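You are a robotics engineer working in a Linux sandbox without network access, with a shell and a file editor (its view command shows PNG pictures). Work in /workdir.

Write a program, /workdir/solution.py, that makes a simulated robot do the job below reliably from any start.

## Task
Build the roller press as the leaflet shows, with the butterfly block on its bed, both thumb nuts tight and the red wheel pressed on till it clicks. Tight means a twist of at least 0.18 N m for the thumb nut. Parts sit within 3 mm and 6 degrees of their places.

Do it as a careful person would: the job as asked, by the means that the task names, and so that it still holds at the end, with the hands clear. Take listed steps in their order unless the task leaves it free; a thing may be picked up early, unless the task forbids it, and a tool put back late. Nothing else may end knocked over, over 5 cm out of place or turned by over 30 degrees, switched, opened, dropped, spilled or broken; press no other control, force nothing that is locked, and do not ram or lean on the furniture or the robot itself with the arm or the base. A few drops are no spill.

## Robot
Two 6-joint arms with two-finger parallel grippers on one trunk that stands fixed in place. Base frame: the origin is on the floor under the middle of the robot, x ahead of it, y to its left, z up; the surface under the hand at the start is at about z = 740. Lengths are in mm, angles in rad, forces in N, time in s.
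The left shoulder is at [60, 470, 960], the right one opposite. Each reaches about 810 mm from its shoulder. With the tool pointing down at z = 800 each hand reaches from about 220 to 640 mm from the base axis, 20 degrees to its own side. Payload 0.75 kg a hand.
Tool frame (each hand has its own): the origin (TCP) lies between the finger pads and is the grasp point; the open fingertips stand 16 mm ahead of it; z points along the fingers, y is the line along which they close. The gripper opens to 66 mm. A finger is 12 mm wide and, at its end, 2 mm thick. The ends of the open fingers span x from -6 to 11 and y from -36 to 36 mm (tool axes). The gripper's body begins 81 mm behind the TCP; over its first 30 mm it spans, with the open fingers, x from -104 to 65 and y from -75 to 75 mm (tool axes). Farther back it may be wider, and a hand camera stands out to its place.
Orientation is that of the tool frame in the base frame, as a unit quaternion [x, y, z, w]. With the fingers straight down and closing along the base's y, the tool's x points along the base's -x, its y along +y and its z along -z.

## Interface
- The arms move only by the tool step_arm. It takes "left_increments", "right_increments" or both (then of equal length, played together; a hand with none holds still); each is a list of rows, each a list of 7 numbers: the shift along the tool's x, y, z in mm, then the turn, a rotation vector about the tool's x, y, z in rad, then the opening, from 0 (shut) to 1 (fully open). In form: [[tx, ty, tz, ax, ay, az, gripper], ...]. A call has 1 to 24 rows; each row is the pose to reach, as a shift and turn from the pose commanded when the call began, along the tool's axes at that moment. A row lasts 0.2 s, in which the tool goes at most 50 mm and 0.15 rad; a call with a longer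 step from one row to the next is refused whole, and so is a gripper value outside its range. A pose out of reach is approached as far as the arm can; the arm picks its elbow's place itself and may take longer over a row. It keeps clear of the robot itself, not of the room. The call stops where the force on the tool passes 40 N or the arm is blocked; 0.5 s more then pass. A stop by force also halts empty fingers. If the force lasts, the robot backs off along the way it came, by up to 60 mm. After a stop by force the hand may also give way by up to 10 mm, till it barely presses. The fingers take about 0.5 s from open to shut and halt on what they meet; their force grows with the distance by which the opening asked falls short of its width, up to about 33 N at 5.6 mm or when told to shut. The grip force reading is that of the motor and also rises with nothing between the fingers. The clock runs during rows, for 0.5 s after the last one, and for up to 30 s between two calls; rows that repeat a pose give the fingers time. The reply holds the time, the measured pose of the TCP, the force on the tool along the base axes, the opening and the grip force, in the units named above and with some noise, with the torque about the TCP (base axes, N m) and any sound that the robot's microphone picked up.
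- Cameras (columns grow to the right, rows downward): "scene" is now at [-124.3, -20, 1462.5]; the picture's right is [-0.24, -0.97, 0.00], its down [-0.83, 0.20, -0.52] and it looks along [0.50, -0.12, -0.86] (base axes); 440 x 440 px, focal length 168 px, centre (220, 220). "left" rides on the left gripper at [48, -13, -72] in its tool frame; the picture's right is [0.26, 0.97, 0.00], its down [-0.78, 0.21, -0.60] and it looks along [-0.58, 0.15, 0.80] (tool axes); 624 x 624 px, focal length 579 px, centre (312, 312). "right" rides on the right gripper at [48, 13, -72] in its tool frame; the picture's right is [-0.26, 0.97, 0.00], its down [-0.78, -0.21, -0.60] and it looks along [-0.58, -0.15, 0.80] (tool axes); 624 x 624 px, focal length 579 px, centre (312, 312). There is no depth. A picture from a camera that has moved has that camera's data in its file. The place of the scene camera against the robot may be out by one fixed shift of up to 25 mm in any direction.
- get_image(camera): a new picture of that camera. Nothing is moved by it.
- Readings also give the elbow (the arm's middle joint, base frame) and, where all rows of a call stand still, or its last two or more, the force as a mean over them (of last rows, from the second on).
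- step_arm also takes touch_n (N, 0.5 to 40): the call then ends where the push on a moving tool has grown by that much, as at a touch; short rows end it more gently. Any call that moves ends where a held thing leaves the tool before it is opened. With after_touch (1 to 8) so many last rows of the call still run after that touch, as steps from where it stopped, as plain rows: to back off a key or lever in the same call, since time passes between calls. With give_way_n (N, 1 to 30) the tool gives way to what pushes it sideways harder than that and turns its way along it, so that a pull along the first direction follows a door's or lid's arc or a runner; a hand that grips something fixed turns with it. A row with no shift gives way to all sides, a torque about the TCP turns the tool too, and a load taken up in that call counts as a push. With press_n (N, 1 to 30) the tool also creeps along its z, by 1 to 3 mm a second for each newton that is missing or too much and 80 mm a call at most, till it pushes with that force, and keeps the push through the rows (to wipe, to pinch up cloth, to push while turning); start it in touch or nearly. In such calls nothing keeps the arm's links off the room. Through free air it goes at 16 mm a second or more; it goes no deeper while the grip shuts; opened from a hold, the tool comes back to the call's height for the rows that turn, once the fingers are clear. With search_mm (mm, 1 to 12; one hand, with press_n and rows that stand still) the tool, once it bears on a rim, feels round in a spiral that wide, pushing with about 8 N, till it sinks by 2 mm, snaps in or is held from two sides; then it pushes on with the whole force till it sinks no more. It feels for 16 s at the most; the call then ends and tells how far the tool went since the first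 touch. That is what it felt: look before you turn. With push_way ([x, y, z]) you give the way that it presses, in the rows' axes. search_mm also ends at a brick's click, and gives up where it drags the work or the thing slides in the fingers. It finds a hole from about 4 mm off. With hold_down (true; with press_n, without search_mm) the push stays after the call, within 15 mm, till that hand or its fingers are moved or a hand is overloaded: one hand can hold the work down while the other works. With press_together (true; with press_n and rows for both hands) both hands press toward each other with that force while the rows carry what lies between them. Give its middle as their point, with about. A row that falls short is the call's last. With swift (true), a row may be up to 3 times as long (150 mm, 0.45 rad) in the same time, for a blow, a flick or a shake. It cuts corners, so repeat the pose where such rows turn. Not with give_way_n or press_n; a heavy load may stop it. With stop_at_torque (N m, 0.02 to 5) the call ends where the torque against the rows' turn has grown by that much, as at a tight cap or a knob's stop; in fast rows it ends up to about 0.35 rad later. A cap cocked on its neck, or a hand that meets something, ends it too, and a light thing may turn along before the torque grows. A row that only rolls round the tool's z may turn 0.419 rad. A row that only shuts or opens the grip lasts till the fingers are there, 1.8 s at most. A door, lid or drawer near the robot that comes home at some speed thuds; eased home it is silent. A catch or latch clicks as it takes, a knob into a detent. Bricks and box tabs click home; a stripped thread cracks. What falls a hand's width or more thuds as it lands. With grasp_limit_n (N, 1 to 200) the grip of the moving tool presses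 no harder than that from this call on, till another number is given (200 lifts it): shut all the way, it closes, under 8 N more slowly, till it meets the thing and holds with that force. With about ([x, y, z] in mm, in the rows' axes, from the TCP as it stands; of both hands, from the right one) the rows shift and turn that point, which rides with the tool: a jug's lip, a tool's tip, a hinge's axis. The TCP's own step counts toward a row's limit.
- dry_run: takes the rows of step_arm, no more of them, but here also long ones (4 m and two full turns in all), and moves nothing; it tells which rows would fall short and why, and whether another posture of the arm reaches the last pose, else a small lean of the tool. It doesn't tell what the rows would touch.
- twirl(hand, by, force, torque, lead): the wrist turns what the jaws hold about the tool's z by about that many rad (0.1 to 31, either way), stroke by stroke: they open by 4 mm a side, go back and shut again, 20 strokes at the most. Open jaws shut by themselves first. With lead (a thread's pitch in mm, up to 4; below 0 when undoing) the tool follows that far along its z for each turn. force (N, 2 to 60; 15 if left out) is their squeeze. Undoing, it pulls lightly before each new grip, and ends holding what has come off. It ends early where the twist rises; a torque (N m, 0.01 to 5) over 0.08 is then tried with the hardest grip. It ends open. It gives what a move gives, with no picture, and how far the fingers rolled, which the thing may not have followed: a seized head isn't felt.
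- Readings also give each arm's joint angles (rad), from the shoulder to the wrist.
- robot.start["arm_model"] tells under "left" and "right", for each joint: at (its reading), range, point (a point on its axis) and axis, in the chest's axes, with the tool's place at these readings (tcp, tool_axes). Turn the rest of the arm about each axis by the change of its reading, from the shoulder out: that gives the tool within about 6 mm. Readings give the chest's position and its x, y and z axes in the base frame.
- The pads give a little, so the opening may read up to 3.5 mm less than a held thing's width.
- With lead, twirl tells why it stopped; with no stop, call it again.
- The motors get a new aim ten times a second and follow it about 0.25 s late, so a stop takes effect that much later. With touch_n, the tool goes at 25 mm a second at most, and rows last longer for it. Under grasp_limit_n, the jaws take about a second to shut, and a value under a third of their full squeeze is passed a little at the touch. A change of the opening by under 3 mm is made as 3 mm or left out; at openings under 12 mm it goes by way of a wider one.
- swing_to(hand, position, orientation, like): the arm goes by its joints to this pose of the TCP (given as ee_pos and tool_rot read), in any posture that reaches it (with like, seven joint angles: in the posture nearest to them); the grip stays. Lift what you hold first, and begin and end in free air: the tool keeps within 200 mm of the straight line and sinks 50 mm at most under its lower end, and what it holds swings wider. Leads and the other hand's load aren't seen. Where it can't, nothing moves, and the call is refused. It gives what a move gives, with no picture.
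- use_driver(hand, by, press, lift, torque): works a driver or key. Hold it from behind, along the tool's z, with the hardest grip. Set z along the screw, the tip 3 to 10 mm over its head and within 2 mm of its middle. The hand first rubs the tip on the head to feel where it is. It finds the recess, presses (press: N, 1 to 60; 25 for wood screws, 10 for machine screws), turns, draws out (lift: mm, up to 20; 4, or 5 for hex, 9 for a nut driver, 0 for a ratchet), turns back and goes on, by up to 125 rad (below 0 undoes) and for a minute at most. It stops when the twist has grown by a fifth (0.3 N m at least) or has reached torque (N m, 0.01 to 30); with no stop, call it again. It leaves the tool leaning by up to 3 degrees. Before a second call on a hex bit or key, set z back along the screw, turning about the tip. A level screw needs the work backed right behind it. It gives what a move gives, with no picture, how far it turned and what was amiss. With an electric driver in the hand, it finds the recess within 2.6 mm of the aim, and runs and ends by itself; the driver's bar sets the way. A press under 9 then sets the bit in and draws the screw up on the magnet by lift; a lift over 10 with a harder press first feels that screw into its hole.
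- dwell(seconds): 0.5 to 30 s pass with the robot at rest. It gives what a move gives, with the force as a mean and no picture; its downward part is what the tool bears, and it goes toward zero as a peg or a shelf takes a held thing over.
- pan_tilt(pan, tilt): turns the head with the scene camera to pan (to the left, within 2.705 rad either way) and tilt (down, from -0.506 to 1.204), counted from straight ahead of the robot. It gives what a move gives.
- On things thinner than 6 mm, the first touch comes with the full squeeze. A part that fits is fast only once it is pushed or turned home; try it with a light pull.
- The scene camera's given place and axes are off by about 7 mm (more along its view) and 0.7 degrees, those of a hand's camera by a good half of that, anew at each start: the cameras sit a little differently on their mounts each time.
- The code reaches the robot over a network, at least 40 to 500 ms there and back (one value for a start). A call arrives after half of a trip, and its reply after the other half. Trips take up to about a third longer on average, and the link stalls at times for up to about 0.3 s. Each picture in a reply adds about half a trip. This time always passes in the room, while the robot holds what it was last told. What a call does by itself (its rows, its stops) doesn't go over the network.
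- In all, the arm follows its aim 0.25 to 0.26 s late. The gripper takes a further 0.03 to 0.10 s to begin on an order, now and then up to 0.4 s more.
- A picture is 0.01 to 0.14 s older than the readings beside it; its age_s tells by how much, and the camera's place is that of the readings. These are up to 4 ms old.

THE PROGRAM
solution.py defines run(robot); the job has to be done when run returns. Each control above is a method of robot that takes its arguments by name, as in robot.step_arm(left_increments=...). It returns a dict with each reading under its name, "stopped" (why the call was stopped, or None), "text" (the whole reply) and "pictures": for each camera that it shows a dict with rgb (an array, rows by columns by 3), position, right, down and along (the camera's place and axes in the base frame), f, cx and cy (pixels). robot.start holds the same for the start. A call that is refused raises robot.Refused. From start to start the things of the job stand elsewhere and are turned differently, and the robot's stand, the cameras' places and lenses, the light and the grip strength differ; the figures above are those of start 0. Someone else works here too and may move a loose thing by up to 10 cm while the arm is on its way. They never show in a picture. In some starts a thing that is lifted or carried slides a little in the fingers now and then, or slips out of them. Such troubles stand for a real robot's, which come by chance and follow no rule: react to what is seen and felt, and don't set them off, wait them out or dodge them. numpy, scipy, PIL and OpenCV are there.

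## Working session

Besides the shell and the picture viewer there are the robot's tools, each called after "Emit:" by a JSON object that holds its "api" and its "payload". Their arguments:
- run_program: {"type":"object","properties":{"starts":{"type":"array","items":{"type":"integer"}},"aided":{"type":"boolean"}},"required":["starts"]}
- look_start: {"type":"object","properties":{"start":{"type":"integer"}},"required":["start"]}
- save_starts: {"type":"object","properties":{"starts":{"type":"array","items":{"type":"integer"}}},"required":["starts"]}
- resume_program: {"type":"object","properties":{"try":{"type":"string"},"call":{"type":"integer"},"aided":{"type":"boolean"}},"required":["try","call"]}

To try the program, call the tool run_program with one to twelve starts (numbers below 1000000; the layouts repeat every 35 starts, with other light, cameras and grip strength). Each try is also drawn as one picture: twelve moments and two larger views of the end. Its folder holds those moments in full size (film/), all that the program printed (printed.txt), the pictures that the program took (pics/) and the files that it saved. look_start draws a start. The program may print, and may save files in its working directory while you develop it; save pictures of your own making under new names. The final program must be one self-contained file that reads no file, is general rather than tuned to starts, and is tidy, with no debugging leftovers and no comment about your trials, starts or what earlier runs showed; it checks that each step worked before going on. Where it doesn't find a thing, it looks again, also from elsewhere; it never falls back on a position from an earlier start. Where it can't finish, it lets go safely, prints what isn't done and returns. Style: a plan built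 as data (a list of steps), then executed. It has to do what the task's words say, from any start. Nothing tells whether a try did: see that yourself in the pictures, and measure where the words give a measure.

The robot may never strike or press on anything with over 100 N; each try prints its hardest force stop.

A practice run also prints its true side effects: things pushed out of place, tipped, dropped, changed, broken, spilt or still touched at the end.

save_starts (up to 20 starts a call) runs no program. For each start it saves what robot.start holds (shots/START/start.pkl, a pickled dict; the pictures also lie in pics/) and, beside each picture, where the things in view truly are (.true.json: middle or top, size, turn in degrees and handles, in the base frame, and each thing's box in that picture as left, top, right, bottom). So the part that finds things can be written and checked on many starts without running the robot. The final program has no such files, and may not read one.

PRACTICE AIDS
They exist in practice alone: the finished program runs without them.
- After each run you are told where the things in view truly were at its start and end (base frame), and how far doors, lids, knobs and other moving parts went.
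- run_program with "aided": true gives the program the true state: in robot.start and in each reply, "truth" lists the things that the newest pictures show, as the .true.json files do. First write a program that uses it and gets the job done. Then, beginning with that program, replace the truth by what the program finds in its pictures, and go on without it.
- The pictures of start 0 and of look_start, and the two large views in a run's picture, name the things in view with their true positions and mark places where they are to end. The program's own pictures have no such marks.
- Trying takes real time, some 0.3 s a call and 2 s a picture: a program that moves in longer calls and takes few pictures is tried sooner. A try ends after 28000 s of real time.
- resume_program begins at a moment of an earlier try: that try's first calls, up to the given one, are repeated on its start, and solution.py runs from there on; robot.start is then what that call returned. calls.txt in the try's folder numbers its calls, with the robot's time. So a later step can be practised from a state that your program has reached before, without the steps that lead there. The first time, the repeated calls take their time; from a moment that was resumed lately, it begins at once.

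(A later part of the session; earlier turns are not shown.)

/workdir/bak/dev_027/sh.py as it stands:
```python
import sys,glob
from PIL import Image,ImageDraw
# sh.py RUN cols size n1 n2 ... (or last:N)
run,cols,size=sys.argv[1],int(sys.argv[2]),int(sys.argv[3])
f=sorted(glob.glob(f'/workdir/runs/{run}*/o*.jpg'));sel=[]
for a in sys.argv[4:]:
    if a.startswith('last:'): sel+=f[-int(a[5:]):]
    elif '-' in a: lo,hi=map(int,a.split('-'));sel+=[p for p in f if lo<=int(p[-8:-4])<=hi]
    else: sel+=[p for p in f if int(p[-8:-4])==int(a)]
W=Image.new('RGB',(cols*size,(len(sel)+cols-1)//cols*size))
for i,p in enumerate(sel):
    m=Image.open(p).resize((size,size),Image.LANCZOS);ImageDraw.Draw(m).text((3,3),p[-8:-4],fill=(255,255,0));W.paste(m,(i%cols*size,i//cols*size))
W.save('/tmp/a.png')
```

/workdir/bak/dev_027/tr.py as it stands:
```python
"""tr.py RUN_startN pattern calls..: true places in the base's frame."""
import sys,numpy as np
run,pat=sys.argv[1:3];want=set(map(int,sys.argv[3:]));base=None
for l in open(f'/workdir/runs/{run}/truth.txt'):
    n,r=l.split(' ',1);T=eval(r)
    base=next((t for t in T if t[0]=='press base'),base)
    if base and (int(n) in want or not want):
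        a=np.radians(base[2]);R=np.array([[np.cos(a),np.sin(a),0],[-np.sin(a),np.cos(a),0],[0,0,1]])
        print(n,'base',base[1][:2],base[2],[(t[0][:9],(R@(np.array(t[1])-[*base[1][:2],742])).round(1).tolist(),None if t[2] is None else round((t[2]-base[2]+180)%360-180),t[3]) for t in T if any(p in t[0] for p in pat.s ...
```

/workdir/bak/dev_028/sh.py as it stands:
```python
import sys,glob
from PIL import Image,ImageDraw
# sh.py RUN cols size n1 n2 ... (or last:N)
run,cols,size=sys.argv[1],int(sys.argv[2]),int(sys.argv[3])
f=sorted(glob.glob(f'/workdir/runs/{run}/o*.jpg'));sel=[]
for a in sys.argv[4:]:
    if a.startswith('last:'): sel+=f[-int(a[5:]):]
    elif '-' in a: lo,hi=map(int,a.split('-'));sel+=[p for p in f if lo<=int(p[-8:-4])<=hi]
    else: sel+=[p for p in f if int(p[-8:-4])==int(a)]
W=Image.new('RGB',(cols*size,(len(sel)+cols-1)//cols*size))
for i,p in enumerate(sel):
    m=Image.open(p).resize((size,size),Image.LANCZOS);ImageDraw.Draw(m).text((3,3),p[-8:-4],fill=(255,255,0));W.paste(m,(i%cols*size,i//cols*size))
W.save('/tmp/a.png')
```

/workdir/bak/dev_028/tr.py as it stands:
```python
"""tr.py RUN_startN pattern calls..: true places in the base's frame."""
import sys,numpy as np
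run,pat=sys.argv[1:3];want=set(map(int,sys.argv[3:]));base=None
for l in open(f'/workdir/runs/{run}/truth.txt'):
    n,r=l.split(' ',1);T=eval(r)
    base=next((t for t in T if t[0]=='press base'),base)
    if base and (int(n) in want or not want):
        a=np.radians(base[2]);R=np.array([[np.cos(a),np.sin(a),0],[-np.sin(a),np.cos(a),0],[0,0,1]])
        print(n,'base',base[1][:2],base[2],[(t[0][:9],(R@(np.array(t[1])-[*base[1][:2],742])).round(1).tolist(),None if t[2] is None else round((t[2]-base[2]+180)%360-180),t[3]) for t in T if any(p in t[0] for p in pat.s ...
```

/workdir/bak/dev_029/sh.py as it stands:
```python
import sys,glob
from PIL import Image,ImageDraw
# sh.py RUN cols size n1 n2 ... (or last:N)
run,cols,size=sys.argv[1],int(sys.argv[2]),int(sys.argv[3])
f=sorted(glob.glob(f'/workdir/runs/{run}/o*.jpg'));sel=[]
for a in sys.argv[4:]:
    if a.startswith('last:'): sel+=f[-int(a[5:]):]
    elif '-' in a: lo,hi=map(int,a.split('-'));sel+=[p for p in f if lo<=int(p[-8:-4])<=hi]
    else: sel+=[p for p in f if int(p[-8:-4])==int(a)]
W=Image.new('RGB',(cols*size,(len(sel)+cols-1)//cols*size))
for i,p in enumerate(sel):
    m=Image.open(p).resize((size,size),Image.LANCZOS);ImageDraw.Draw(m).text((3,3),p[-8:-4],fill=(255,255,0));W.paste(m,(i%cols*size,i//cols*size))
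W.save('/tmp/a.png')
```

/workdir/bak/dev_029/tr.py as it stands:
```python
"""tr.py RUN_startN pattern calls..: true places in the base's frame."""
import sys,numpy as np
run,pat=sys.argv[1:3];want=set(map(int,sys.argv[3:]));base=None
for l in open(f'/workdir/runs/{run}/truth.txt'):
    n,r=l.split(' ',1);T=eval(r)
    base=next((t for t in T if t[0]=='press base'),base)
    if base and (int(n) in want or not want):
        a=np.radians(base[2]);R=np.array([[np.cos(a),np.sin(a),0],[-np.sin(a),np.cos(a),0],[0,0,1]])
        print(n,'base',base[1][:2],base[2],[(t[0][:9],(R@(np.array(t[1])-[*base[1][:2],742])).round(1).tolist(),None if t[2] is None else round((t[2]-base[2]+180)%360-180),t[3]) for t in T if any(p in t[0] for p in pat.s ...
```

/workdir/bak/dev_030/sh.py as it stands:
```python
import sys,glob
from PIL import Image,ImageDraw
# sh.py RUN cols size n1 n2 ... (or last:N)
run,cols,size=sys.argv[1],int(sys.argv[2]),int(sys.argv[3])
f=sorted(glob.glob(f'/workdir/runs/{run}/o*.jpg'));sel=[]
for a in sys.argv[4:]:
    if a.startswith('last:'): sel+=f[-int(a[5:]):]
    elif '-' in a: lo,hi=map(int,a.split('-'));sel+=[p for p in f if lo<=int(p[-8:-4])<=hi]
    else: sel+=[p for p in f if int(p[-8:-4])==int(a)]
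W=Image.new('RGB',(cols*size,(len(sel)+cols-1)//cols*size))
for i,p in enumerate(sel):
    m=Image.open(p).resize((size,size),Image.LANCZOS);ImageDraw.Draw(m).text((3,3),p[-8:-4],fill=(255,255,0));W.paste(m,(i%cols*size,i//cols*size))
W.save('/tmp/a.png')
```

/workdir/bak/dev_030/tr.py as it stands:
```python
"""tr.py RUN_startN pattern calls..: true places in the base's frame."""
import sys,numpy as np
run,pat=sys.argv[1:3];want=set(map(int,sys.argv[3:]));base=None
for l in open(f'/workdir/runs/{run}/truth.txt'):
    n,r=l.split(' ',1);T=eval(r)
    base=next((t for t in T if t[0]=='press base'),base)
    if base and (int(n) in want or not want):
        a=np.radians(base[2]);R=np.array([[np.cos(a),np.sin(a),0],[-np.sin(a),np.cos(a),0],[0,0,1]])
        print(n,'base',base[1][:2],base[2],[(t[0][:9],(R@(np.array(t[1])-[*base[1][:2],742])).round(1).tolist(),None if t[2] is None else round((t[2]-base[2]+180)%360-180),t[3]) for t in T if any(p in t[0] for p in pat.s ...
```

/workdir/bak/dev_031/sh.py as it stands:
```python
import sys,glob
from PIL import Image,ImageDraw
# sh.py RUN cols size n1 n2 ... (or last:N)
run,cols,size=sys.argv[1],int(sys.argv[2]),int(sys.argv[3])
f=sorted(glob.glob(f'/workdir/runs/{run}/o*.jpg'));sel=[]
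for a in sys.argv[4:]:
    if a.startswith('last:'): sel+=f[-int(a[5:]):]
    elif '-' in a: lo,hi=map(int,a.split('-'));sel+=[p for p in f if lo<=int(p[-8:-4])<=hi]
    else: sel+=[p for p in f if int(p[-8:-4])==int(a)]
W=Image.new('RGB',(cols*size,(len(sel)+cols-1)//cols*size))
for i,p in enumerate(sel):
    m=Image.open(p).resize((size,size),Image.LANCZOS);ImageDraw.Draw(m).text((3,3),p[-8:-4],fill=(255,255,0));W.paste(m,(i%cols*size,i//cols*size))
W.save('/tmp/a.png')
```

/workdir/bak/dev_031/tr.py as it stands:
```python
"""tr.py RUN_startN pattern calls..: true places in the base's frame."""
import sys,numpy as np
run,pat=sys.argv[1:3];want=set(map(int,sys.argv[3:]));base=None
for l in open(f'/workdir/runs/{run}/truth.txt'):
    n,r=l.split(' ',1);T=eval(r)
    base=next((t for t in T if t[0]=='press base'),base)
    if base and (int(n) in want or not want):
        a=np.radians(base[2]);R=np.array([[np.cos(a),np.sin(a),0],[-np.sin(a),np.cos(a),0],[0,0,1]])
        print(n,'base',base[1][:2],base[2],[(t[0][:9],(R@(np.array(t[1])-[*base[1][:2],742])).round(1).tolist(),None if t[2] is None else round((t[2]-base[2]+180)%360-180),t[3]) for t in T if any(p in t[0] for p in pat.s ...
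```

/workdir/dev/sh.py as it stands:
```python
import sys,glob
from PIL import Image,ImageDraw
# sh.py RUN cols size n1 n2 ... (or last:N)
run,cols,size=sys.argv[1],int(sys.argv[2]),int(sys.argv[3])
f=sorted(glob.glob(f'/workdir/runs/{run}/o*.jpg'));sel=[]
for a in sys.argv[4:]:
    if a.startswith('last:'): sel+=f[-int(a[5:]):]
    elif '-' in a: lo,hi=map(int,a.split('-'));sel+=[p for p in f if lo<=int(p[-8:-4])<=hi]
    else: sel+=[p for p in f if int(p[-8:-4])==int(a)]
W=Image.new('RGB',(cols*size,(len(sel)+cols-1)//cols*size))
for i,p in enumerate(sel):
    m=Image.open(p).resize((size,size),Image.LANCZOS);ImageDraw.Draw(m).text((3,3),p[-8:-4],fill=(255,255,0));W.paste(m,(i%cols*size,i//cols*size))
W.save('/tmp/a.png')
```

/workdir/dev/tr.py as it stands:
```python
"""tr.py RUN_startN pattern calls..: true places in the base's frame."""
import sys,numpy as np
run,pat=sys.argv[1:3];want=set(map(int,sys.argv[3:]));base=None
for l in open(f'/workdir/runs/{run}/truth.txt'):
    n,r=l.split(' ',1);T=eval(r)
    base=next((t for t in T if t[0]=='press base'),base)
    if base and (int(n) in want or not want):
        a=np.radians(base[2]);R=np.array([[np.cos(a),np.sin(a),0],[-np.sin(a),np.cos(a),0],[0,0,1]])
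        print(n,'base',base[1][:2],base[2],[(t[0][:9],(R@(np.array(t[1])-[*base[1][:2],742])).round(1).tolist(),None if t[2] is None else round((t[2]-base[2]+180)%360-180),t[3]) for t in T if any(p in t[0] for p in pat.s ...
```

View /tmp/a.png

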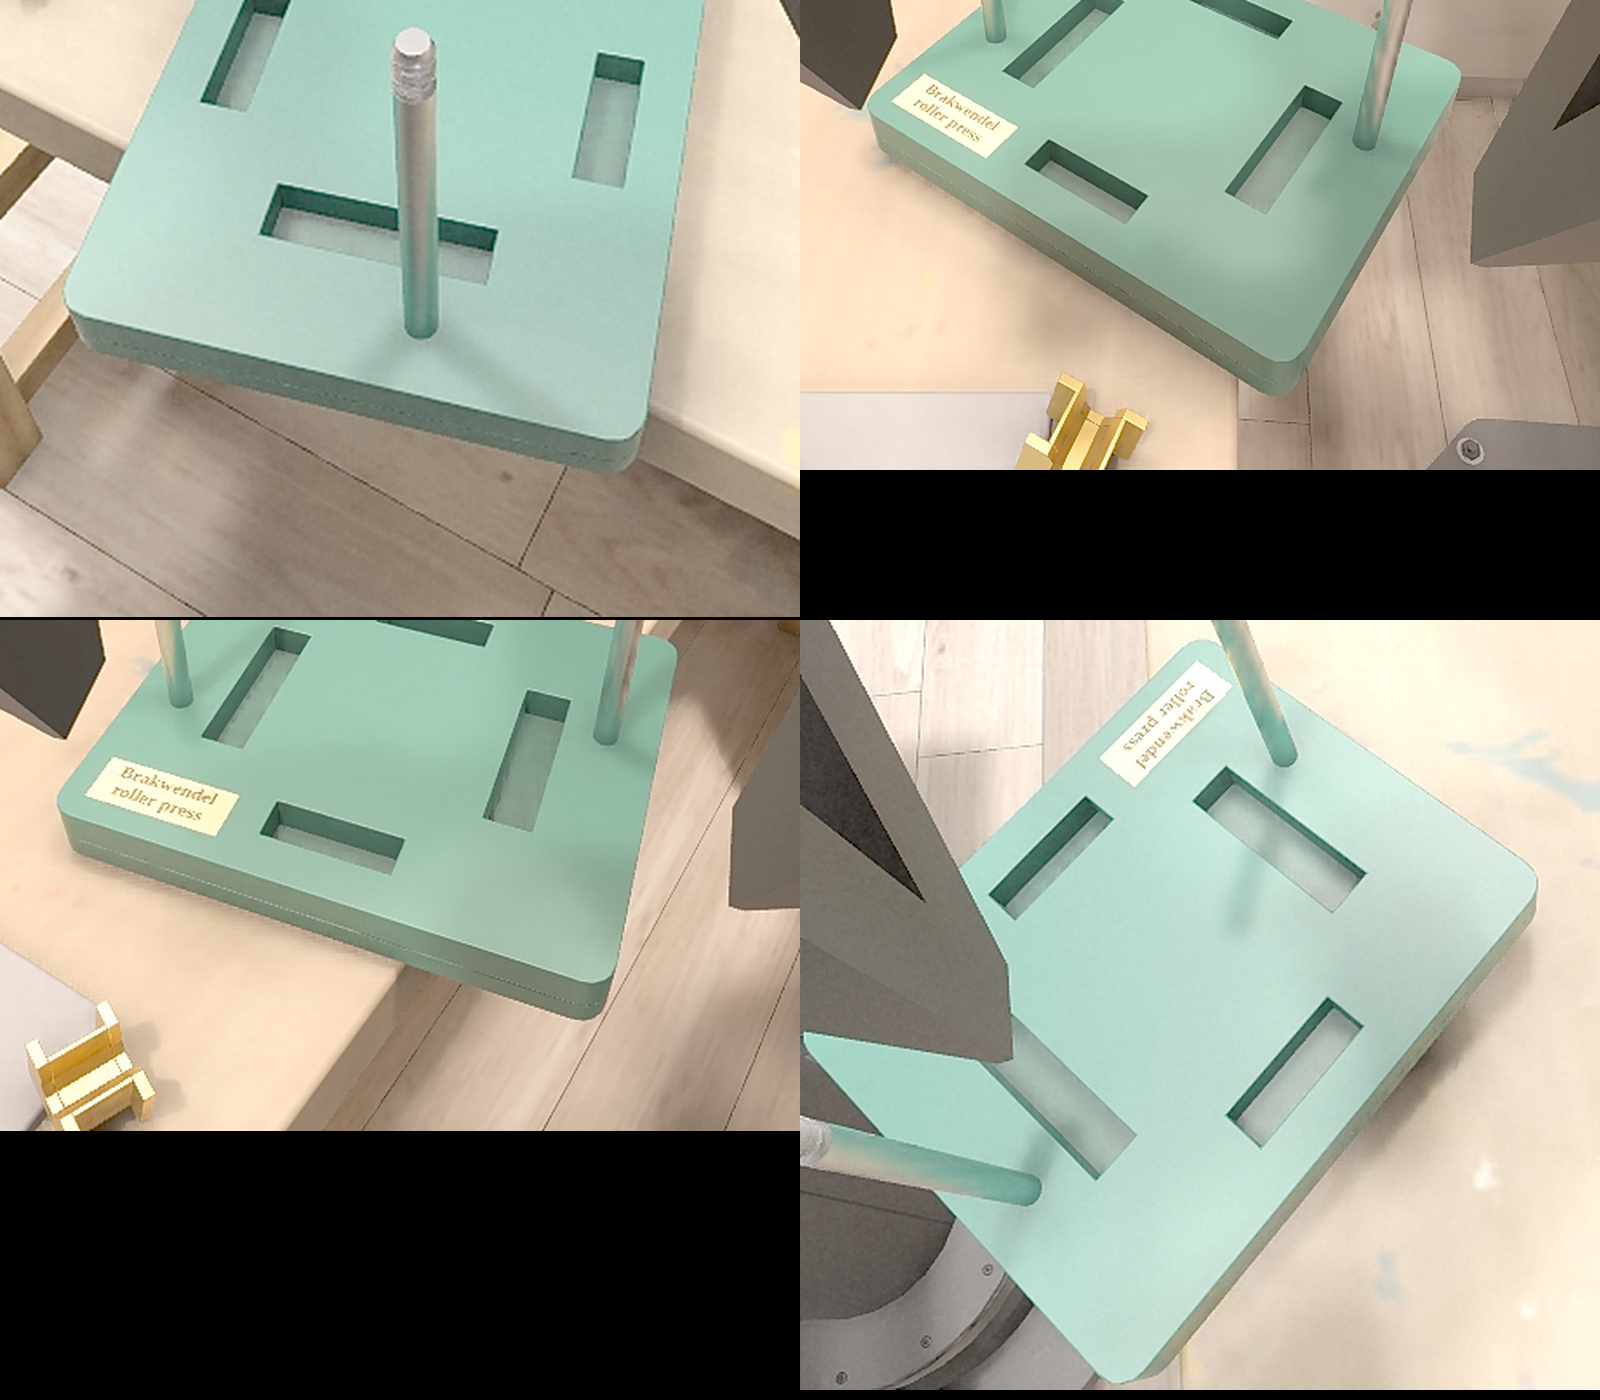

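```bash
cd /workdir/dev; sed -n 76,150p ../runs/031_start82/log.txt | cut -c1-170; python3 tr.py 031_start82 'brass' | awk '$1>200' | head -40 | cut -c1-200
```

```text
[206 388] take left bearing lean 21 w 21 479.3 144.5 745.8 -1.1 -0.2 76.2
[209 396]   exam bearing e53 p92 s100 u6 479.1 144.7 746.2 -0.6 -0.2 76.0
[211 399]   see l beari e55 p96 s100 u7 479.1 144.8 745.8 -0.8 -0.4 76.1
[214 403]   took 20.7 -0.6 0.6 -0.1 -0.2 -0.2 -0.0
[216 404]   see l beari e58 p95 s80 u1 477.7 144.2 766.1 -0.6 -0.2 -104.2
[220 419] step_arm {} STOP:stopped in row 6 (left hand): the held thing left the tool; the commanded pose is now the measured one heard: thud|stopped in row 6 (left hand)
[220 419] TROUBLE stopped in row 6 (left hand): the held thing left the tool; the commanded pose is now the measured one
[221 420] FORGET bearing 333.1 72.4 931.0
[221 420] release [] F 7.8 -10.2 0.5 w 0.0
[229 436] STEP 2 bearing
[229 436] RECLAIM True
[234 449]   see l base e85 p87 s67 u1 | cheek e83 p99 s72 u1 | beari e23 p70 s48 u9 off -0.0 -0.0 -0.1 -0.0 0.0 -0.0
[235 449]   see r base e71 p98 s78 u3 | cheek e75 p97 s74 u1 | beari e26 p70 s64 u12 off -0.0 0.0 -0.0 -0.0 0.0 -0.0
[237 449] TRACE off -0.0 0.0 -0.0 -0.0 0.0 -0.0
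[238 449]   see l base e85 p86 s67 u1 | cheek e83 p99 s72 u0 | beari e35 p70 s44 u8 off -0.0 -0.0 -0.1 -0.0 0.0 -0.0
[239 449]   see r base e71 p99 s77 u1 | cheek e77 p97 s74 u1 | beari e26 p70 s66 u5 off -0.0 0.0 0.0 -0.0 0.0 0.0
[245 463]   see l base e84 p92 s70 u0 | cheek e82 p99 s74 u0 | beari e21 p70 s72 u3 off 0.0 -0.0 -0.1 -0.0 0.0 -0.0
[246 463]   see r base e78 p99 s64 u3 | cheek e81 p97 s76 u2 | beari e44 p70 s50 u2 off 0.0 -0.0 -0.1 -0.0 0.0 -0.0
[248 463] TRACE off 0.0 -0.0 -0.1 -0.0 0.0 -0.0
[249 463]   see l base e85 p90 s70 u1 | cheek e80 p99 s73 u0 | beari e32 p70 s77 u13 off 0.0 -0.0 -0.2 -0.0 0.0 -0.0
[250 463]   see r base e79 p98 s65 u1 | cheek e81 p98 s76 u1 | beari e47 p70 s50 u1 off 0.0 -0.0 -0.1 -0.0 0.0 0.0
[255 472]   see l base e85 p91 s68 u0 | cheek e81 p99 s73 u0 | beari e25 p70 s65 u4 off 0.0 -0.0 -0.2 -0.0 0.0 0.0
[256 472]   see r base e79 p98 s64 u1 | cheek e81 p98 s75 u2 | beari e45 p70 s50 u1 off 0.0 -0.0 -0.1 -0.0 0.0 -0.0
[258 472] TRACE off 0.0 -0.0 -0.1 -0.0 0.0 0.0
[259 472]   see l base e87 p91 s69 u2 | cheek e81 p99 s73 u0 | beari e22 p70 s74 u3 off 0.0 -0.0 -0.2 -0.0 0.0 -0.0
[260 472]   see r base e79 p98 s64 u6 | cheek e82 p98 s76 u2 | beari e45 p70 s50 u1 off 0.0 -0.0 -0.2 -0.0 0.0 0.0
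[260 472] FORGET bearing 340.5 41.1 785.8
[260 472] BEHOLD False 2 0.4
[273 497] FORGET bed rest 415.0 -252.9 768.7
[291 532] take left bearing lean 21 w 21 298.0 218.6 742.8 0.9 1.1 124.1
[293 538]   exam bearing e66 p88 s100 u5 298.0 218.9 744.8 0.2 0.7 124.5
[295 541]   see l beari e69 p93 s100 u2 298.1 218.9 745.2 0.1 0.6 124.6
[298 545]   took 20.7 -0.7 0.6 1.1 -0.1 -0.3 -0.1
[300 546]   see l beari e72 p98 s78 u1 300.1 217.0 768.6 -1.0 0.6 124.3
[303 553]   see l beari e70 p98 s78 u0 off 0.6 0.8 88.5 0.8 -0.1 0.0
[307 562]   see r base e74 p100 s48 u4 | cheek e73 p92 s83 u1 | beari e70 p95 s70 u5 off -0.2 0.4 88.4 0.8 -0.1 -0.1
[308 562]   see l base e84 p70 s23 u5 | cheek e75 p97 s35 u2 | beari e69 p99 s78 u0 off -0.3 0.3 88.5 0.9 -0.2 -0.1
[308 562]   attend eyes 2 q -0.9 1.0 0.6 -0.2 1.9 -0.5
[309 564]    bring 81 ['off -0.3 -1.0 81.1 -0.1 0.1 -0.2'] F 9.8 -13.1 -1.1 w 20.7
[310 564]   see r base e74 p100 s47 u1 | cheek e75 p93 s78 u1 | beari e67 p96 s75 u6 off -0.3 -1.0 81.0 0.0 0.1 -0.3
[311 564]   see l base e84 p70 s21 u2 | cheek e73 p98 s34 u3 | beari e71 p99 s78 u1 off -0.3 -1.0 80.9 -0.0 0.1 -0.1
[312 566]    adv ['off 1.0 1.4 62.9 0.6 -0.3 -0.2'] F -2.9 4.2 -1.1 w 20.7
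[313 566]   see r base e74 p100 s46 u0 | cheek e76 p91 s65 u1 | beari e76 p96 s46 u3 off 0.2 0.8 62.6 1.6 -0.5 -0.1
[314 566]   see l base e81 p70 s19 u3 | cheek e74 p90 s43 u9 | beari e71 p99 s67 u2 off 0.4 0.5 63.3 1.4 -0.3 -0.2
[314 566]   ENTERED bearing 0.0 0.0 0.0
[315 571]    bring -0.5 ['off -0.4 -1.0 0.2 0.1 0.1 -0.1'] F 0.7 -0.4 6.1 w 20.7
[316 571]   see r base e74 p100 s45 u0 | cheek e71 p98 s59 u2 | beari e67 p93 s29 u2 off -0.3 -0.2 0.3 -0.9 -0.4 -0.4
[317 571]   see l base none | cheek e75 p84 s63 u3 | beari e76 p98 s40 u2 off -0.5 -0.6 0.1 -1.4 0.2 -0.5
[317 571] release ['off -0.5 -0.6 0.1 -1.4 0.2 -0.5'] F 0.7 -0.4 6.1 w 20.7
[322 577]   see r base e75 p100 s48 u1 | cheek e78 p94 s75 u1 | beari e75 p89 s50 u1 off -0.5 -0.1 0.6 -1.3 0.2 -0.4
[323 577]   see l base e78 p77 s22 u1 | cheek e70 p94 s66 u9 | beari e71 p85 s78 u2 off -0.3 -0.3 0.0 -0.5 0.3 0.3
[323 577] DONE bearing off -0.3 -0.3 0.0 -0.5 0.3 0.3
[323 577] CHECKPOINT bearing cpu 121
[323 577] STEP 3 bearing
[398 716] TROUBLE no bearing is to be seen
[399 717] STEP 3 bearing
[405 726] FORGET bearing 327.4 109.5 756.6
[405 726] TROUBLE no way to grip the bearing
[406 735] STEP 3 bearing
[439 794] take left bearing lean 18 w 21 336.6 103.5 764.5 83.4 -12.5 -115.7
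[443 812]   exam bearing e25 p71 s100 u14 336.6 103.5 764.5 83.4 -12.5 -115.7
[443 812] FORGET bearing 327.8 108.1 765.6
[443 812] TROUBLE the bearing is not where it was
[444 814] STEP 3 bearing
[520 952] FORGET bearing 330.7 105.9 752.1
[547 1001] TROUBLE no bearing is to be seen
[548 1003] STEP 3 bearing
[569 1036] FORGET bearing 327.9 106.2 752.8
[569 1036] TROUBLE no way to grip the bearing
[569 1036] GIVE UP
205 base [326.0, -3.0] 66.0 []
206 base [326.0, -3.0] 66.0 []
211 base [326.0, -3.0] 66.0 []
216 base [326.0, -3.0] 66.0 []
234 base [326.0, -3.0] 66.0 [('brass bea', [104.4, 41.0, 15.0], -156, 77)]
235 base [326.0, -3.0] 66.0 [('brass bea', [104.4, 41.0, 15.0], -156, 77)]
238 base [326.0, -3.0] 66.0 [('brass bea', [104.4, 41.0, 15.0], -156, 77)]
239 base [326.0, -3.0] 66.0 [('brass bea', [104.4, 41.0, 15.0], -156, 77)]
245 base [326.0, -3.0] 66.0 [('brass bea', [104.4, 41.0, 15.0], -156, 77)]
246 base [326.0, -3.0] 66.0 [('brass bea', [104.4, 41.0, 15.0], -156, 77)]
249 base [326.0, -3.0] 66.0 [('brass bea', [104.4, 41.0, 15.0], -156, 77)]
250 base [326.0, -3.0] 66.0 [('brass bea', [104.4, 41.0, 15.0], -156, 77)]
255 base [326.0, -3.0] 66.0 [('brass bea', [104.4, 41.0, 15.0], -156, 77)]
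256 base [326.0, -3.0] 66.0 [('brass bea', [104.4, 41.0, 15.0], -156, 77)]
259 base [326.0, -3.0] 66.0 [('brass bea', [104.4, 41.0, 15.0], -156, 77)]
260 base [326.0, -3.0] 66.0 [('brass bea', [104.4, 41.0, 15.0], -156, 77)]
295 base [326.0, -3.0] 66.0 []
300 base [326.0, -3.0] 66.0 []
303 base [326.0, -3.0] 66.0 [('brass bea', [104.4, 41.0, 15.0], -156, 77), ('brass bea', [47.5, 1.5, 133.0], -179, 1)]
307 base [326.0, -3.0] 66.0 [('brass bea', [104.4, 41.0, 15.0], -156, 77), ('brass bea', [46.6, 1.0, 132.0], -180, 1)]
308 base [326.0, -3.0] 66.0 [('brass bea', [104.4, 41.0, 15.0], -156, 77), ('brass bea', [46.6, 1.0, 132.0], -180, 1)]
310 base [326.0, -3.0] 66.0 [('brass bea', [104.4, 41.0, 15.0], -156, 77), ('brass bea', [47.4, -0.8, 125.0], -180, 0)]
311 base [326.0, -3.0] 66.0 [('brass bea', [104.4, 41.0, 15.0], -156, 77), ('brass bea', [47.4, -0.8, 125.0], -180, 0)]
313 base [326.0, -3.0] 66.0 [('brass bea', [104.4, 41.0, 15.0], -156, 77), ('brass bea', [48.4, 1.9, 108.0], -180, 1)]
314 base [326.0, -3.0] 66.0 [('brass bea', [104.4, 41.0, 15.0], -156, 77), ('brass bea', [48.4, 1.9, 108.0], -180, 1)]
316 base [326.0, -3.0] 66.0 [('brass bea', [104.4, 41.0, 15.0], -156, 77), ('brass bea', [47.0, 0.1, 44.0], -180, 1)]
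317 base [326.0, -3.0] 66.0 [('brass bea', [104.4, 41.0, 15.0], -156, 77), ('brass bea', [47.0, 0.1, 44.0], -180, 1)]
322 base [326.0, -3.0] 66.0 [('brass bea', [104.4, 41.0, 15.0], -156, 77), ('brass bea', [47.0, 0.1, 44.0], -179, 0)]
323 base [326.0, -3.0] 66.0 [('brass bea', [104.4, 41.0, 15.0], -156, 77), ('brass bea', [47.0, 0.1, 44.0], -179, 0)]
```

```bash
cd /workdir/dev; cat scout.py
```

```text
from layout import *
from body import *

BEARINGS = np.arange(-60, 61, 15)


class Scout:
    """Takes the arms about safely and finds things with their cameras."""

    def __init__(self, robot):
        self.robot, self.body = robot, Body(robot)
        self.belief = self.body.belief
        self.world, self.head = World(self.belief, self.body.arms), Head(self.belief, robot.start)
        self.dice, self.intent = np.random.default_rng(0), []
        self.lenses = {arm: Picture(robot.start["pictures"][arm.name], arm, []) for arm in self.body.arms}

    def look(self, eye):
        return self.world.picture(self.robot.get_image(camera=eye.name)["pictures"][eye.name], eye)

    def held(self, arm):
        return [thing for thing in self.world.things if thing.carrier is arm]

    def room(self, arm, also=()):
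        return room_in(self.world, *self.held(arm), also=arm_solids(self.body.other(arm)) + list(also))

    def travel(self, arm, q):
        """Takes an arm to a posture by a clear path. False if there is none."""
        paths = route(arm, q, self.room(arm), self.held(arm))
        for path, speed in zip(paths or (), (18, 32, 14)):
            if len(path):
                self.body.follow(arm, path, speed)
        return paths is not None

    def go(self, arm, q):
        """Takes an arm to a posture; the other arm makes way if need be, unless its hand is busy."""
        if np.isnan(q).any():
            raise Trouble(f"a pose is out of the {arm.name} arm's reach")
        other = self.body.other(arm)
        busy = other.opening < OPEN
        stays = busy or Room(arm_solids(other)).gap(movers(arm, q, self.held(arm)), 70) >= 70
        if not (stays and self.travel(arm, q) or not busy and self.park(other) and self.travel(arm, q)):
            raise Trouble(f"no clear path for the {arm.name} arm")

    def park(self, arm):
        return abs(arm.q - parked(arm)).max() < 0.1 or self.travel(arm, parked(arm))

    def sight(self, arm, camera, points, blockers):
        """Which points an arm's camera would show from a pose."""
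        back = inv(camera)
        fingers = [(solid, T, 2) for solid, T in hand_solids(inv(arm.lens.value), arm.width)[:2]]
        return self.lenses[arm].shows(apply(back, points), fingers + [(solid, back @ T, 1) for solid, T in blockers])

    def visit(self, arm, choices, also=()):
        """Takes an arm to the first of some postures that is clear, also of the solids given. False if none is."""
        room = self.room(arm, also)
        for q in choices:
            if room.gap(movers(arm, q, self.held(arm)), 25) >= 25 and self.travel(arm, q):
                self.body.relax(arm)
                return True
        return False

    def face(self, arm, focus, subjects, also=(), bearings=BEARINGS, slopes=(25, 35, 45, 55), distances=(230, 280, 330, 390)):
        """Turns an arm's camera on the focus from where it best shows the subjects' edges near there."""
        q, cameras = views(arm, focus, bearings, slopes, distances)
        standing = [(thing.shape, thing.pose()) for thing in self.world.real() if thing.carrier not in self.body.arms]
        blockers = [(shape, T) for shape, T in standing if np.linalg.norm(apply(T, shape.middle) - focus) < 200]
        blockers += [(ROBOT_PLATE, np.eye(4)), *also]
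        worth = np.array([1 / np.linalg.norm(camera[:3, 3] - focus) for camera in cameras]) * np.exp(-0.3 * abs(q - arm.q).max(1))
        for shape, T in subjects:
            points = apply(T, shape.probes)
            points = points[np.argsort(np.linalg.norm(points - focus, axis=1))[:300]][::4]
            others = [(solid, P) for solid, P in blockers if not np.allclose(P, T)]
            worth *= [self.sight(arm, camera, points, others).mean() + 0.02 for camera in cameras]
        return self.visit(arm, q[np.argsort(-worth)], also)

    def study(self, eye, kinds=PARTS):
        """Takes a picture, checks the known things against it and seeks those that are missing."""
        picture = self.look(eye)
        self.world.review(picture)
        for kind in kinds:
            if sum(thing.credit > 0.6 for thing in self.world.of(kind)) < kind.count:
                self.world.search(picture, kind)

    def get_bearings(self):
        """Finds the base and its surroundings, and learns from it how the arms and cameras truly sit."""
        for arm in self.body.arms:
            self.body.regain(arm)
            self.body.follow(arm, [parked(arm)])
            self.world.match_fingers(self.look(arm))
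        self.study(self.head, (LEAFLET, BASE, BOARD))
        base = self.find(BASE)
        base.lay_flat()
        for arm in self.body.arms:
            for bearing in (-35, 0, 35):
                if self.face(arm, base.middle(), [(base.shape, base.pose())], bearings=(bearing - 10, bearing, bearing + 10),
                             slopes=(40, 50, 60), distances=(300, 360)):
                    self.study(arm, (BOARD,))
            self.park(arm)

    def sweep(self, kinds, done, near=None, most=24):
        """Looks over the table from one place after another, first near a point if given, till done() holds."""
        if done():
            return True
        x, y = self.world.middle()
        grid = np.array([(a, b, TABLE + 15) for a in np.arange(x - 170, x + 330, 40) for b in np.arange(y - 520, y + 460, 40)])
        grid = grid[[self.world.on_table(point) for point in grid]]
        need = np.where(grid[:, 0] < x + 160, 1, 0.3)
        if near is not None:
            need = 0.02 * need + np.exp(-(np.linalg.norm(grid - near, axis=1) / 90) ** 2)
        options = []
        for arm in self.body.arms:
            for focus in self.dice.permutation(grid)[::5]:
                for q, camera in zip(*views(arm, focus, (-30, 0, 30), (50, 65, 80), (320,))):
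                    close = np.linalg.norm(grid - camera[:3, 3], axis=1) < 430
                    options.append((arm, q, close & self.sight(arm, camera, grid, [])))
        for _ in range(most):
            if done():
                return True
            options.sort(key=lambda option: -(option[2] @ need) * np.exp(-0.15 * abs(option[1] - option[0].q).max()))
            while options and not self.visit(options[0][0], [options[0][1]]):
                options.pop(0)
            if options:
                arm, _, shown = options.pop(0)
                self.study(arm, kinds)
                known = [(thing.shape, thing.pose()) for thing in self.world.real() if not thing.kind.fixed]
                camera = arm.camera()
                screens = [(solid, T) for solid, T in known if solid.radius > 22]
                clear = self.sight(arm, camera, grid, screens) | np.any([solid.distance(apply(inv(T), grid)) < 5 for solid, T in known], axis=0)
                need *= np.where(shown, np.where(clear, 0.3, 0.7), 1)
        return done()

    def loose(self, kind, credit=0.25):
        return [thing for thing in self.world.of(kind) if thing.carrier is None and thing.credit > credit]

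    def recount(self):
        """Looks round the places where things have gone missing."""
        for kind, near in list(self.world.missed.items()):
            if kind in PARTS:
                self.sweep([kind], lambda: sum(thing.credit > 0.5 for thing in self.world.of(kind)) == kind.count, near, 10)
        self.world.missed = {}

    def find(self, kind):
        """A loose thing of a kind; if none is known, it is looked for."""
        if not self.sweep([kind], lambda: self.loose(kind)):
            raise Trouble(f"no {kind.name} is to be seen")
        return self.loose(kind)[0]

    def survey(self):
        kinds = (*PARTS, BOARD)
        self.sweep(kinds, lambda: all(len(self.loose(kind, 0.4)) == kind.count for kind in kinds), most=20)
        self.world.missed = {}
        self.world.stands = [apply(thing.pose(), thing.shape.corners) for thing in self.world.real()
                             if thing.kind in (CHEEK, REST, DRIVE, ROLLER, WHEEL, BED, BRIDGE)]
```

```bash
cd /workdir/dev; cat world.py
```

```text
from sight import *
from arm import *

TABLE = 740.0
SHOVE = spread(6, 4)
ROBOT_PLATE = Solid([box(-400, 188, -900, 900, 600, 850)], 25)
FINGER = Solid(finger_pieces(), 2.5)
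PALMS = {"left": Solid(palm_pieces(-1)), "right": Solid(palm_pieces(1)), "either": Solid(palm_pieces(-1, 1))}
FOREARM = Solid([prism(circle(38, n=8), 2, -20, 320)])
UPPER_ARM = Solid([np.vstack([box(-30, 30, -45, 45, 0, 10), box(-30, 90, -45, 45, 290, 335)])])


def hand_solids(tool, opening, name="either"):
    side = pose((0, opening / 2, 0))
    return [(FINGER, tool @ side), (FINGER, tool @ np.diag([1.0, -1, 1, 1]) @ side), (PALMS[name], tool)]


def arm_solids(arm, q=None):
    frames = arm.frames(arm.q if q is None else q)
    return hand_solids(frames[-1] @ arm.slack.value, arm.width, arm.name) + [(FOREARM, frames[2]), (UPPER_ARM, frames[1])]


def upright_cov(T, mm, degrees):
    """A doubt given along the room's axes, in the axes of the pose T."""
    A = adjoint(pose(R=T[:3, :3].T))
    return A @ np.diag(spread(mm, degrees) ** 2) @ A.T


def grip_cov(T, mm, degrees):
    """A doubt given about the fingers' pads, in the axes of a thing that has the pose T in the hand."""
    A = adjoint(inv(T) @ PAD)
    return A @ np.diag(spread(mm, degrees) ** 2) @ A.T


class Thing:
    """A thing whose pose is known relative to what carries it: the table, a hand or the base."""

    def __init__(self, kind, belief, T, cov):
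        self.kind, self.shape, self.belief = kind, kind.shape, belief
        self.carrier, self.place = None, belief.add(T, cov)
        self.credit, self.way_out, self.give = 0.0, np.array(UP), SHOVE
        self.width = self.opening = OPEN

    def pose(self):
        return self.place.value if self.carrier is None else self.carrier.pose() @ self.place.value

    def middle(self):
        return apply(self.pose(), self.shape.middle)

    def doubt(self):
        J = np.zeros((6, len(self.belief.cov))) if self.carrier is None else self.carrier.doubt()
        J[:, self.place.at] += adjoint(self.pose())
        return J

    def relative(self, frame):
        """How this thing moves against another thing or a hand with each unknown, in its own axes."""
        return adjoint(inv(self.pose())) @ (self.doubt() - (0 if frame is None else frame.doubt()))

    def hand_to(self, carrier):
        T = self.pose()
        self.belief.rebase(self.place, self.relative(carrier))
        self.carrier, self.give = carrier, SHOVE
        self.place.value = T if carrier is None else inv(carrier.pose()) @ T

    def turn(self, twin):
        """Counts the thing as turned in a way that leaves it looking the same."""
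        J = np.zeros((6, len(self.belief.cov)))
        J[:, self.place.at] = adjoint(inv(twin))
        self.belief.rebase(self.place, J)
        self.place.value = self.place.value @ twin

    def unsettle(self, mm, degrees):
        self.belief.loosen(self.place, upright_cov(self.pose(), mm, degrees))

    def slide(self, mm, degrees):
        """Adds doubt as to how a thing sits between the fingers."""
        self.belief.loosen(self.place, grip_cov(self.place.value, (mm, 0.4, mm), (0.6, degrees, 0.6)))

    def pin(self, frame, local, sigma):
        """Takes in that the thing has this pose in the frame, give or take sigma along its own axes."""
        error = untwist(inv(self.pose()) @ (local if frame is None else frame.pose() @ local))
        self.belief.impose(self.relative(frame), error, sigma)

    def lay_flat(self):
        T = self.pose()
        level = pose((*T[:2, 3], TABLE + 2 * (self.kind is BASE)), rot("z", yaw_of(T)))
        self.pin(None, level, spread((1e3, 1e3, 0.3), (0.05, 0.05, 1e3)))


class World:
    """The things on the table, as the pictures show them."""

    def __init__(self, belief, arms):
        self.belief, self.arms, self.things = belief, arms, []
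        self.missed, self.stands, self.snags = {}, [], []

    def of(self, kind):
        """The things of a kind, the best attested first."""
        return sorted((thing for thing in self.things if thing.kind is kind), key=lambda thing: -thing.credit)[:kind.count]

    def real(self):
        return [thing for thing in self.things if thing in self.of(thing.kind)]

    def picture(self, data, eye):
        back = inv(eye.camera())
        covers = [(ROBOT_PLATE, back, 0)]
        for arm in self.arms:
            J = adjoint(inv(arm.tool())) @ (arm.doubt() - eye.camera_doubt(eye.q))
            unsure = min(np.sqrt(np.trace((J @ self.belief.cov @ J.T)[:3, :3])), 10)
            covers += [(solid, back @ T, 0.5 + unsure) for solid, T in arm_solids(arm)[:2 if arm is eye else 5]]
        return Picture(data, eye, covers)

    def blockers(self, picture, but=None):
        back = inv(picture.pose())
        others = [thing for thing in self.real() if thing is not but and thing.kind is not BOARD and thing.credit > 0.3]
        return picture.covers + [(thing.shape, back @ thing.pose(), 0.15) for thing in others]

    def sight_doubt(self, picture, thing):
        J = adjoint(inv(thing.pose())) @ (thing.doubt() - picture.eye.camera_doubt(picture.q))
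        return J, J @ self.belief.cov @ J.T

    def fit(self, picture, thing, more=0):
        cov = self.sight_doubt(picture, thing)[1] + 3 * self.floor(picture, thing) + more
        known = thing.carrier is not None or thing.credit > 1
        return picture.fit(thing.shape, inv(picture.pose()) @ thing.pose(), cov, self.blockers(picture, thing), known=known)

    def learn(self, picture, thing, fit):
        J = self.sight_doubt(picture, thing)[0]
        trusted = thing.kind is BASE or thing.credit > 0.55 and not thing.kind.fixed
        self.belief.measure(J, fit.pull, fit.information, self.floor(picture, thing), None if trusted else thing.place)

    def floor(self, picture, thing):
        """How finely a pose can be told from a picture at best."""
        ray = apply(inv(thing.pose()), picture.pose()[:3, 3]) - thing.shape.middle
        mm = 0.25 * np.linalg.norm(ray) / picture.f + 2 * thing.kind.fixed
        cov = np.diag(spread(mm, 0.05 + 30 * mm / thing.shape.radius) ** 2)
        cov[:3, :3] += np.outer(ray, ray) * max(0.15 / thing.shape.radius, 0.005 * (thing.kind is not BASE)) ** 2
        A = adjoint(pose(thing.shape.middle))
        return A @ cov @ A.T

    def match(self, picture, thing):
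        """Fits a thing to a picture, also where it has shifted, and learns from the fit if it is a good one."""
        fit = self.fit(picture, thing)
        if fit and fit.share > (0.12 if thing.shape.radius > 70 else 0.3) and (fit.quality < 0.65 or fit.surprise > 25):
            if thing.carrier is picture.eye:
                fit = self.fit_slid(picture, thing, fit) or fit
            elif thing.carrier not in self.arms:
                fit = self.fit_shoved(picture, thing, fit) or fit
        if fit and thing.kind is BASE and thing.credit > 1 and fit.share > 0.25 and fit.edges < 0.3:
            fit = self.retrieve(picture, thing) or fit
        if fit and fit.good:
            self.learn(picture, thing, fit)
        return fit

    def fit_shoved(self, picture, thing, fit):
        """A clearly better fit, if there is one, of a thing that may have been shoved a little."""
        wide = self.fit(picture, thing, np.diag(thing.give ** 2))
        if wide is None or wide.verdict < max(fit.verdict + 0.12, 0.15):
            return None
        self.belief.loosen(thing.place, thing.give)
        return wide

    def retrieve(self, picture, base):
        """A good fit, if there is one, of the base round about where it was, after it has been pushed far."""
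        C, before, doubt = picture.pose(), base.pose(), ((9, 9, 0), (0, 0, 6))
        ray, near = apply(inv(C) @ before, BASE.patch), (0, -22, 22)
        guesses = [before @ pose((x, y, 0), rot("z", 0.6 * a)) for x, y, a in itertools.product(near, repeat=3)]
        finds = [C @ fit.T for fit in contenders(picture, BASE, [ray / ray[2]], picture.covers)]
        guesses += [pose((*T[:2, 3], before[2, 3]), rot("z", yaw_of(T))) for T in finds if T[:3, 0] @ before[:3, 0] > 0]

        def trial(T):
            base.place.value = T
            fit = self.fit(picture, base, upright_cov(T, *doubt))
            return fit.edges if fit and fit.good and fit.share > 0.15 else 0

        if trial(max(guesses, key=trial)) < 0.5:
            base.place.value = before
            return None
        base.unsettle(*doubt)
        return self.fit(picture, base)

    def trace(self, pictures, thing, poses):
        """Moves a thing to the one of some poses at which the pictures show it, if there is one."""
        doubt, before = spread(2, 2.5), thing.pose()

        def trial(T):
            thing.place.value = inv(thing.carrier.pose()) @ T
            fits = [self.fit(picture, thing, np.diag(doubt ** 2)) for picture in pictures]
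            return sum(fit.verdict * min(fit.share, 0.5) for fit in fits if fit and fit.quality > 0.5)

        trial(max([before, *poses], key=trial))
        self.belief.loosen(thing.place, doubt)

    def fit_slid(self, picture, thing, fit):
        """A clearly better fit, if there is one, of a thing that may have swung or slid between the fingers."""
        tool, hold, blockers = thing.carrier.tool(), thing.place.value, self.blockers(picture, thing)
        hand, cov = inv(picture.pose()) @ tool, self.sight_doubt(picture, thing)[1] + self.floor(picture, thing)
        guesses = [shifted(hold, -by * tool[2, :3] * (1, 0, 1)) for by in (0, 5, 10, 15)]
        guesses += [PAD @ pose(R=rot("y", angle)) @ inv(PAD) @ hold for angle in (-40, -25, -12, 12, 25, 40)]
        fits = [picture.fit(thing.shape, hand @ T, cov + grip_cov(T, (3, 0.5, 3), (0.5, 5, 0.5)), blockers, known=True) for T in guesses]
        best = max(filter(None, fits), key=lambda fit: fit.quality * min(fit.share, 0.5), default=None)
        if best is None or best.quality < max(0.48, fit.verdict + 0.6):
            return None
        change = untwist(inv(hand @ PAD) @ best.T @ inv(hold) @ PAD) * (1, 0, 1, 0, 1, 0)
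        thing.place.value = PAD @ twist(change) @ inv(PAD) @ hold
        thing.slide(2, 3)
        return self.fit(picture, thing)

    def match_fingers(self, picture):
        """Learns from the hand's own fingertips how its camera sits. False if they are not made out."""
        arm, floor = picture.eye, np.diag(spread(0.15, 0.2) ** 2)
        tips = Shape(mirrored([finger_pieces()[0] + (0, arm.width / 2, 0)], 1), ["black"], step=1)
        J = adjoint(inv(arm.tool())) @ (arm.doubt() - arm.camera_doubt(arm.q))
        cov, T = J @ self.belief.cov @ J.T + floor, inv(arm.lens.value)
        fits = [picture.fit(tips, T, cov, [], shifted(T, by)) for by in [(0, 0, 0), *4 * np.eye(3), *-4 * np.eye(3)]]
        fit = max(filter(None, fits), key=lambda fit: fit.edges, default=None)
        if fit is None or fit.edges < 0.6:
            return False
        self.belief.measure(J, fit.pull, fit.information, floor)
        return True

    def examine(self, picture, thing):
        """Fits a loose thing, and tries whether it lies in another way than was thought."""
        fit = self.match(picture, thing)
        doubtful = fit and fit.share > 0.6 and (thing.kind.notched or fit.quality < (0.7 if thing.kind.rocks else 0.4))
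        if doubtful and thing.credit <= 1 and not thing.kind.fixed:
            fit = self.challenge(picture, thing, fit)
        if fit and fit.good and thing.kind is WHEEL:
            self.find_hole(picture, thing)
        return fit

    def find_hole(self, picture, wheel):
        """Tells the wheel's two faces apart: the middle of the one with the hole stands out against the rest of it."""
        T, rings = inv(picture.pose()) @ wheel.pose(), np.vstack([circle(radius, n=16) for radius in (1.7, 3.4, 8, 11)])
        facing, plane = unit(inv(T)[:3, 3])[0], np.insert(rings, 2, 1, axis=1)
        points = apply(T, flat(rings, 0, 9 * np.sign(facing)))
        if abs(facing) > 0.15 and picture.shows(points, self.blockers(picture, wheel)).all():
            x, y = picture.pixels(points).round().astype(int).T
            tones = picture.tones[y, x]
            inner, outer = np.linalg.norm((tones - plane @ np.linalg.pinv(plane[32:]) @ tones[32:]).reshape(2, -1), axis=1)
            if outer < 45 and (inner > 3 * outer) == (facing > 0):
                wheel.turn(pose(R=rot("z", 180)))

    def review(self, picture):
        """Checks the loose things against a picture and forgets those that have gone."""
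        for thing in sorted(self.things, key=lambda thing: -thing.credit * thing.shape.radius):
            if thing.carrier is None:
                fit = self.examine(picture, thing)
                if fit and fit.share > 0.35 and thing.credit <= 1:
                    thing.credit = min(thing.credit + fit.share * fit.verdict, 1)
                if thing.credit < 0:
                    self.forget(thing)
                elif any(other.credit >= thing.credit for other in self.rivals(thing.kind, thing.pose()) if other is not thing):
                    self.things.remove(thing)

    def rivals(self, kind, T):
        return [thing for thing in self.things if thing.kind.fixed == kind.fixed and clash(thing, kind, T)]

    def forget(self, thing):
        self.things.remove(thing)
        self.missed[thing.kind] = np.append(thing.middle()[:2], TABLE)

    def middle(self):
        """The middle of the work area, between the two boards."""
        marks = [board.middle()[:2] - (0, np.copysign(280, board.middle()[1])) for board in self.of(BOARD)]
        marks = marks or [base.middle()[:2] for base in self.of(BASE)] or [self.arms[0].shoulder[:2, 3] * (1, 0) + (400, 0)]
        return np.mean(marks, axis=0)

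    def overhang(self, T):
        """How far the base, in this pose, sticks out over the table's front edge."""
        return self.middle()[0] - 200 - apply(T, BASE.shape.corners)[:, 0].min()

    def on_table(self, point):
        behind = [apply(inv(leaflet.pose()), point) for leaflet in self.of(LEAFLET)]
        return 200 < point[0] < 950 and abs(point[1]) < 750 and not any(x > -10 and abs(y) < 220 for x, y, _ in behind)

    def search(self, picture, kind, tries=8):
        """Looks all over a picture for things of a kind that are not known yet."""
        C, blockers = picture.pose(), self.blockers(picture)

        def wanted(ray):
            point = meets(C, ray, kind.height)
            return self.on_table(point) and picture.shows(apply(inv(C), [point]), [(solid, T, 2) for solid, T, _ in blockers])[0]

        reach = np.linalg.norm(meets(C, np.array([0, 0, 1]), kind.height) - C[:3, 3])
        rays = itertools.islice(picture.blobs(kind.paint, kind.girth * picture.f / reach, wanted), tries)
        for fit in contenders(picture, kind, rays, blockers):
            if fit.share > 0.45 and fit.quality > 0.5 and self.on_table(apply(C @ fit.T, kind.shape.middle)):
                self.adopt(picture, kind, fit)

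    def challenge(self, picture, thing, fit):
        """Tries whether a loose thing lies in quite another way than was thought; gives the better fit."""
        ray = apply(inv(picture.pose()) @ thing.pose(), thing.kind.patch)
        for rival in contenders(picture, thing.kind, [ray / ray[2]], self.blockers(picture, thing))[:1]:
            unlike = min(shape_gap(thing.shape, rival.T @ twin, fit.T) for twin in thing.kind.twins) > 0.22
            if unlike and rival.quality > 0.5 and rival.verdict > weighed(picture, thing.kind, fit).verdict + 0.04:
                self.settle(picture, thing, rival)
                return rival
        return fit

    def settle(self, picture, thing, fit):
        """Forgets where a thing was, and takes it to rest on the table as the fit has it."""
        T = picture.pose() @ fit.T
        rest = shifted(T, (0, 0, TABLE + thing.kind.rise(T) - apply(T, thing.shape.middle)[2]))
        thing.carrier, thing.place.value = None, rest
        self.belief.loosen(thing.place, upright_cov(T, (60, 60, 5), 20), keep=0)
        fit.pull = fit.information @ untwist(inv(rest) @ T)
        thing.credit = 0.0
        self.learn(picture, thing, fit)
        thing.credit = fit.share * fit.verdict
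        if thing.kind is BOARD:
            thing.lay_flat()

    def adopt(self, picture, kind, fit):
        """Takes a find for a thing, unless a better one fills that space."""
        T, credit = picture.pose() @ fit.T, fit.share * fit.verdict
        rivals = self.rivals(kind, T)
        if any(thing.credit >= credit for thing in rivals):
            return
        thing = Thing(kind, self.belief, T, np.zeros(6))
        self.settle(picture, thing, fit)
        self.things = [other for other in self.things if other not in rivals] + [thing]
        if kind is WHEEL:
            self.find_hole(picture, thing)


def meets(camera, ray, height):
    """Where a camera's ray comes down to a height over the table."""
    way = camera[:3, :3] @ ray
    return camera[:3, 3] + way * (TABLE + height - camera[2, 3]) / min(way[2], -0.05)


def contenders(picture, kind, rays, blockers):
    """The fits of a kind that rests on the table near these rays, the best first."""
    C, shape, guesses, fits = picture.pose(), kind.shape, [], []
    for ray in rays:
        patches = [apply(T, kind.patch) for T in kind.stances]
        poses = inv(C) @ [shifted(T, meets(C, ray, patch[2]) - patch) for T, patch in zip(kind.stances, patches)]
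        guesses += picture.scan(shape, poses, [1 if T[2, 2] > 0.8 else 0.85 for T in kind.stances])
    guesses = [T for score, T in sorted(guesses, key=lambda guess: -guess[0])[:4 + 3 * kind.count] if score > 0.12]
    guesses += [T @ pose(R=rot("z", 180)) for T in guesses[:2] if not (kind.same_turned or kind.fixed or kind is NUT)]
    for T in guesses:
        middle = apply(T, shape.middle)
        T = shifted(C @ T, meets(C, middle, kind.rise(C @ T)) - apply(C, middle))
        cov = upright_cov(T, 4 + shape.radius / 25, (8, 8, 8) if kind.rocks else (2.5, 2.5, 6))
        fits.append(picture.fit(shape, inv(C) @ T, cov, blockers))
    return sorted((weighed(picture, kind, fit) for fit in fits if fit), key=lambda fit: -fit.share * fit.verdict)


def weighed(picture, kind, fit):
    """Corrects the verdict on a notched part, which has much the same outline either way up, by the edges within it."""
    if kind.notched:
        fit.verdict += 0.04 * ((picture.pose() @ fit.T)[2, 2] > 0.8) - picture.stray_edges(kind.shape, fit.T) / 2000
    return fit


def clash(thing, kind, T):
    """Whether a thing of this kind at T would stand in much the same place as the thing."""
    A = inv(thing.pose()) @ T
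    if kind.fixed:
        return kind is thing.kind and np.linalg.norm(A[:2, 3]) < 260
    inside = [(a.distance(apply(M, b.spots)) < 2).mean() for a, b, M in ((thing.shape, kind.shape, A), (kind.shape, thing.shape, inv(A)))]
    return max(inside) > 0.25
```

```bash
cd /workdir/dev; python3 sh.py 031_start82 6 266 261-290 398-446 560-570
```

```text
(no output)
```

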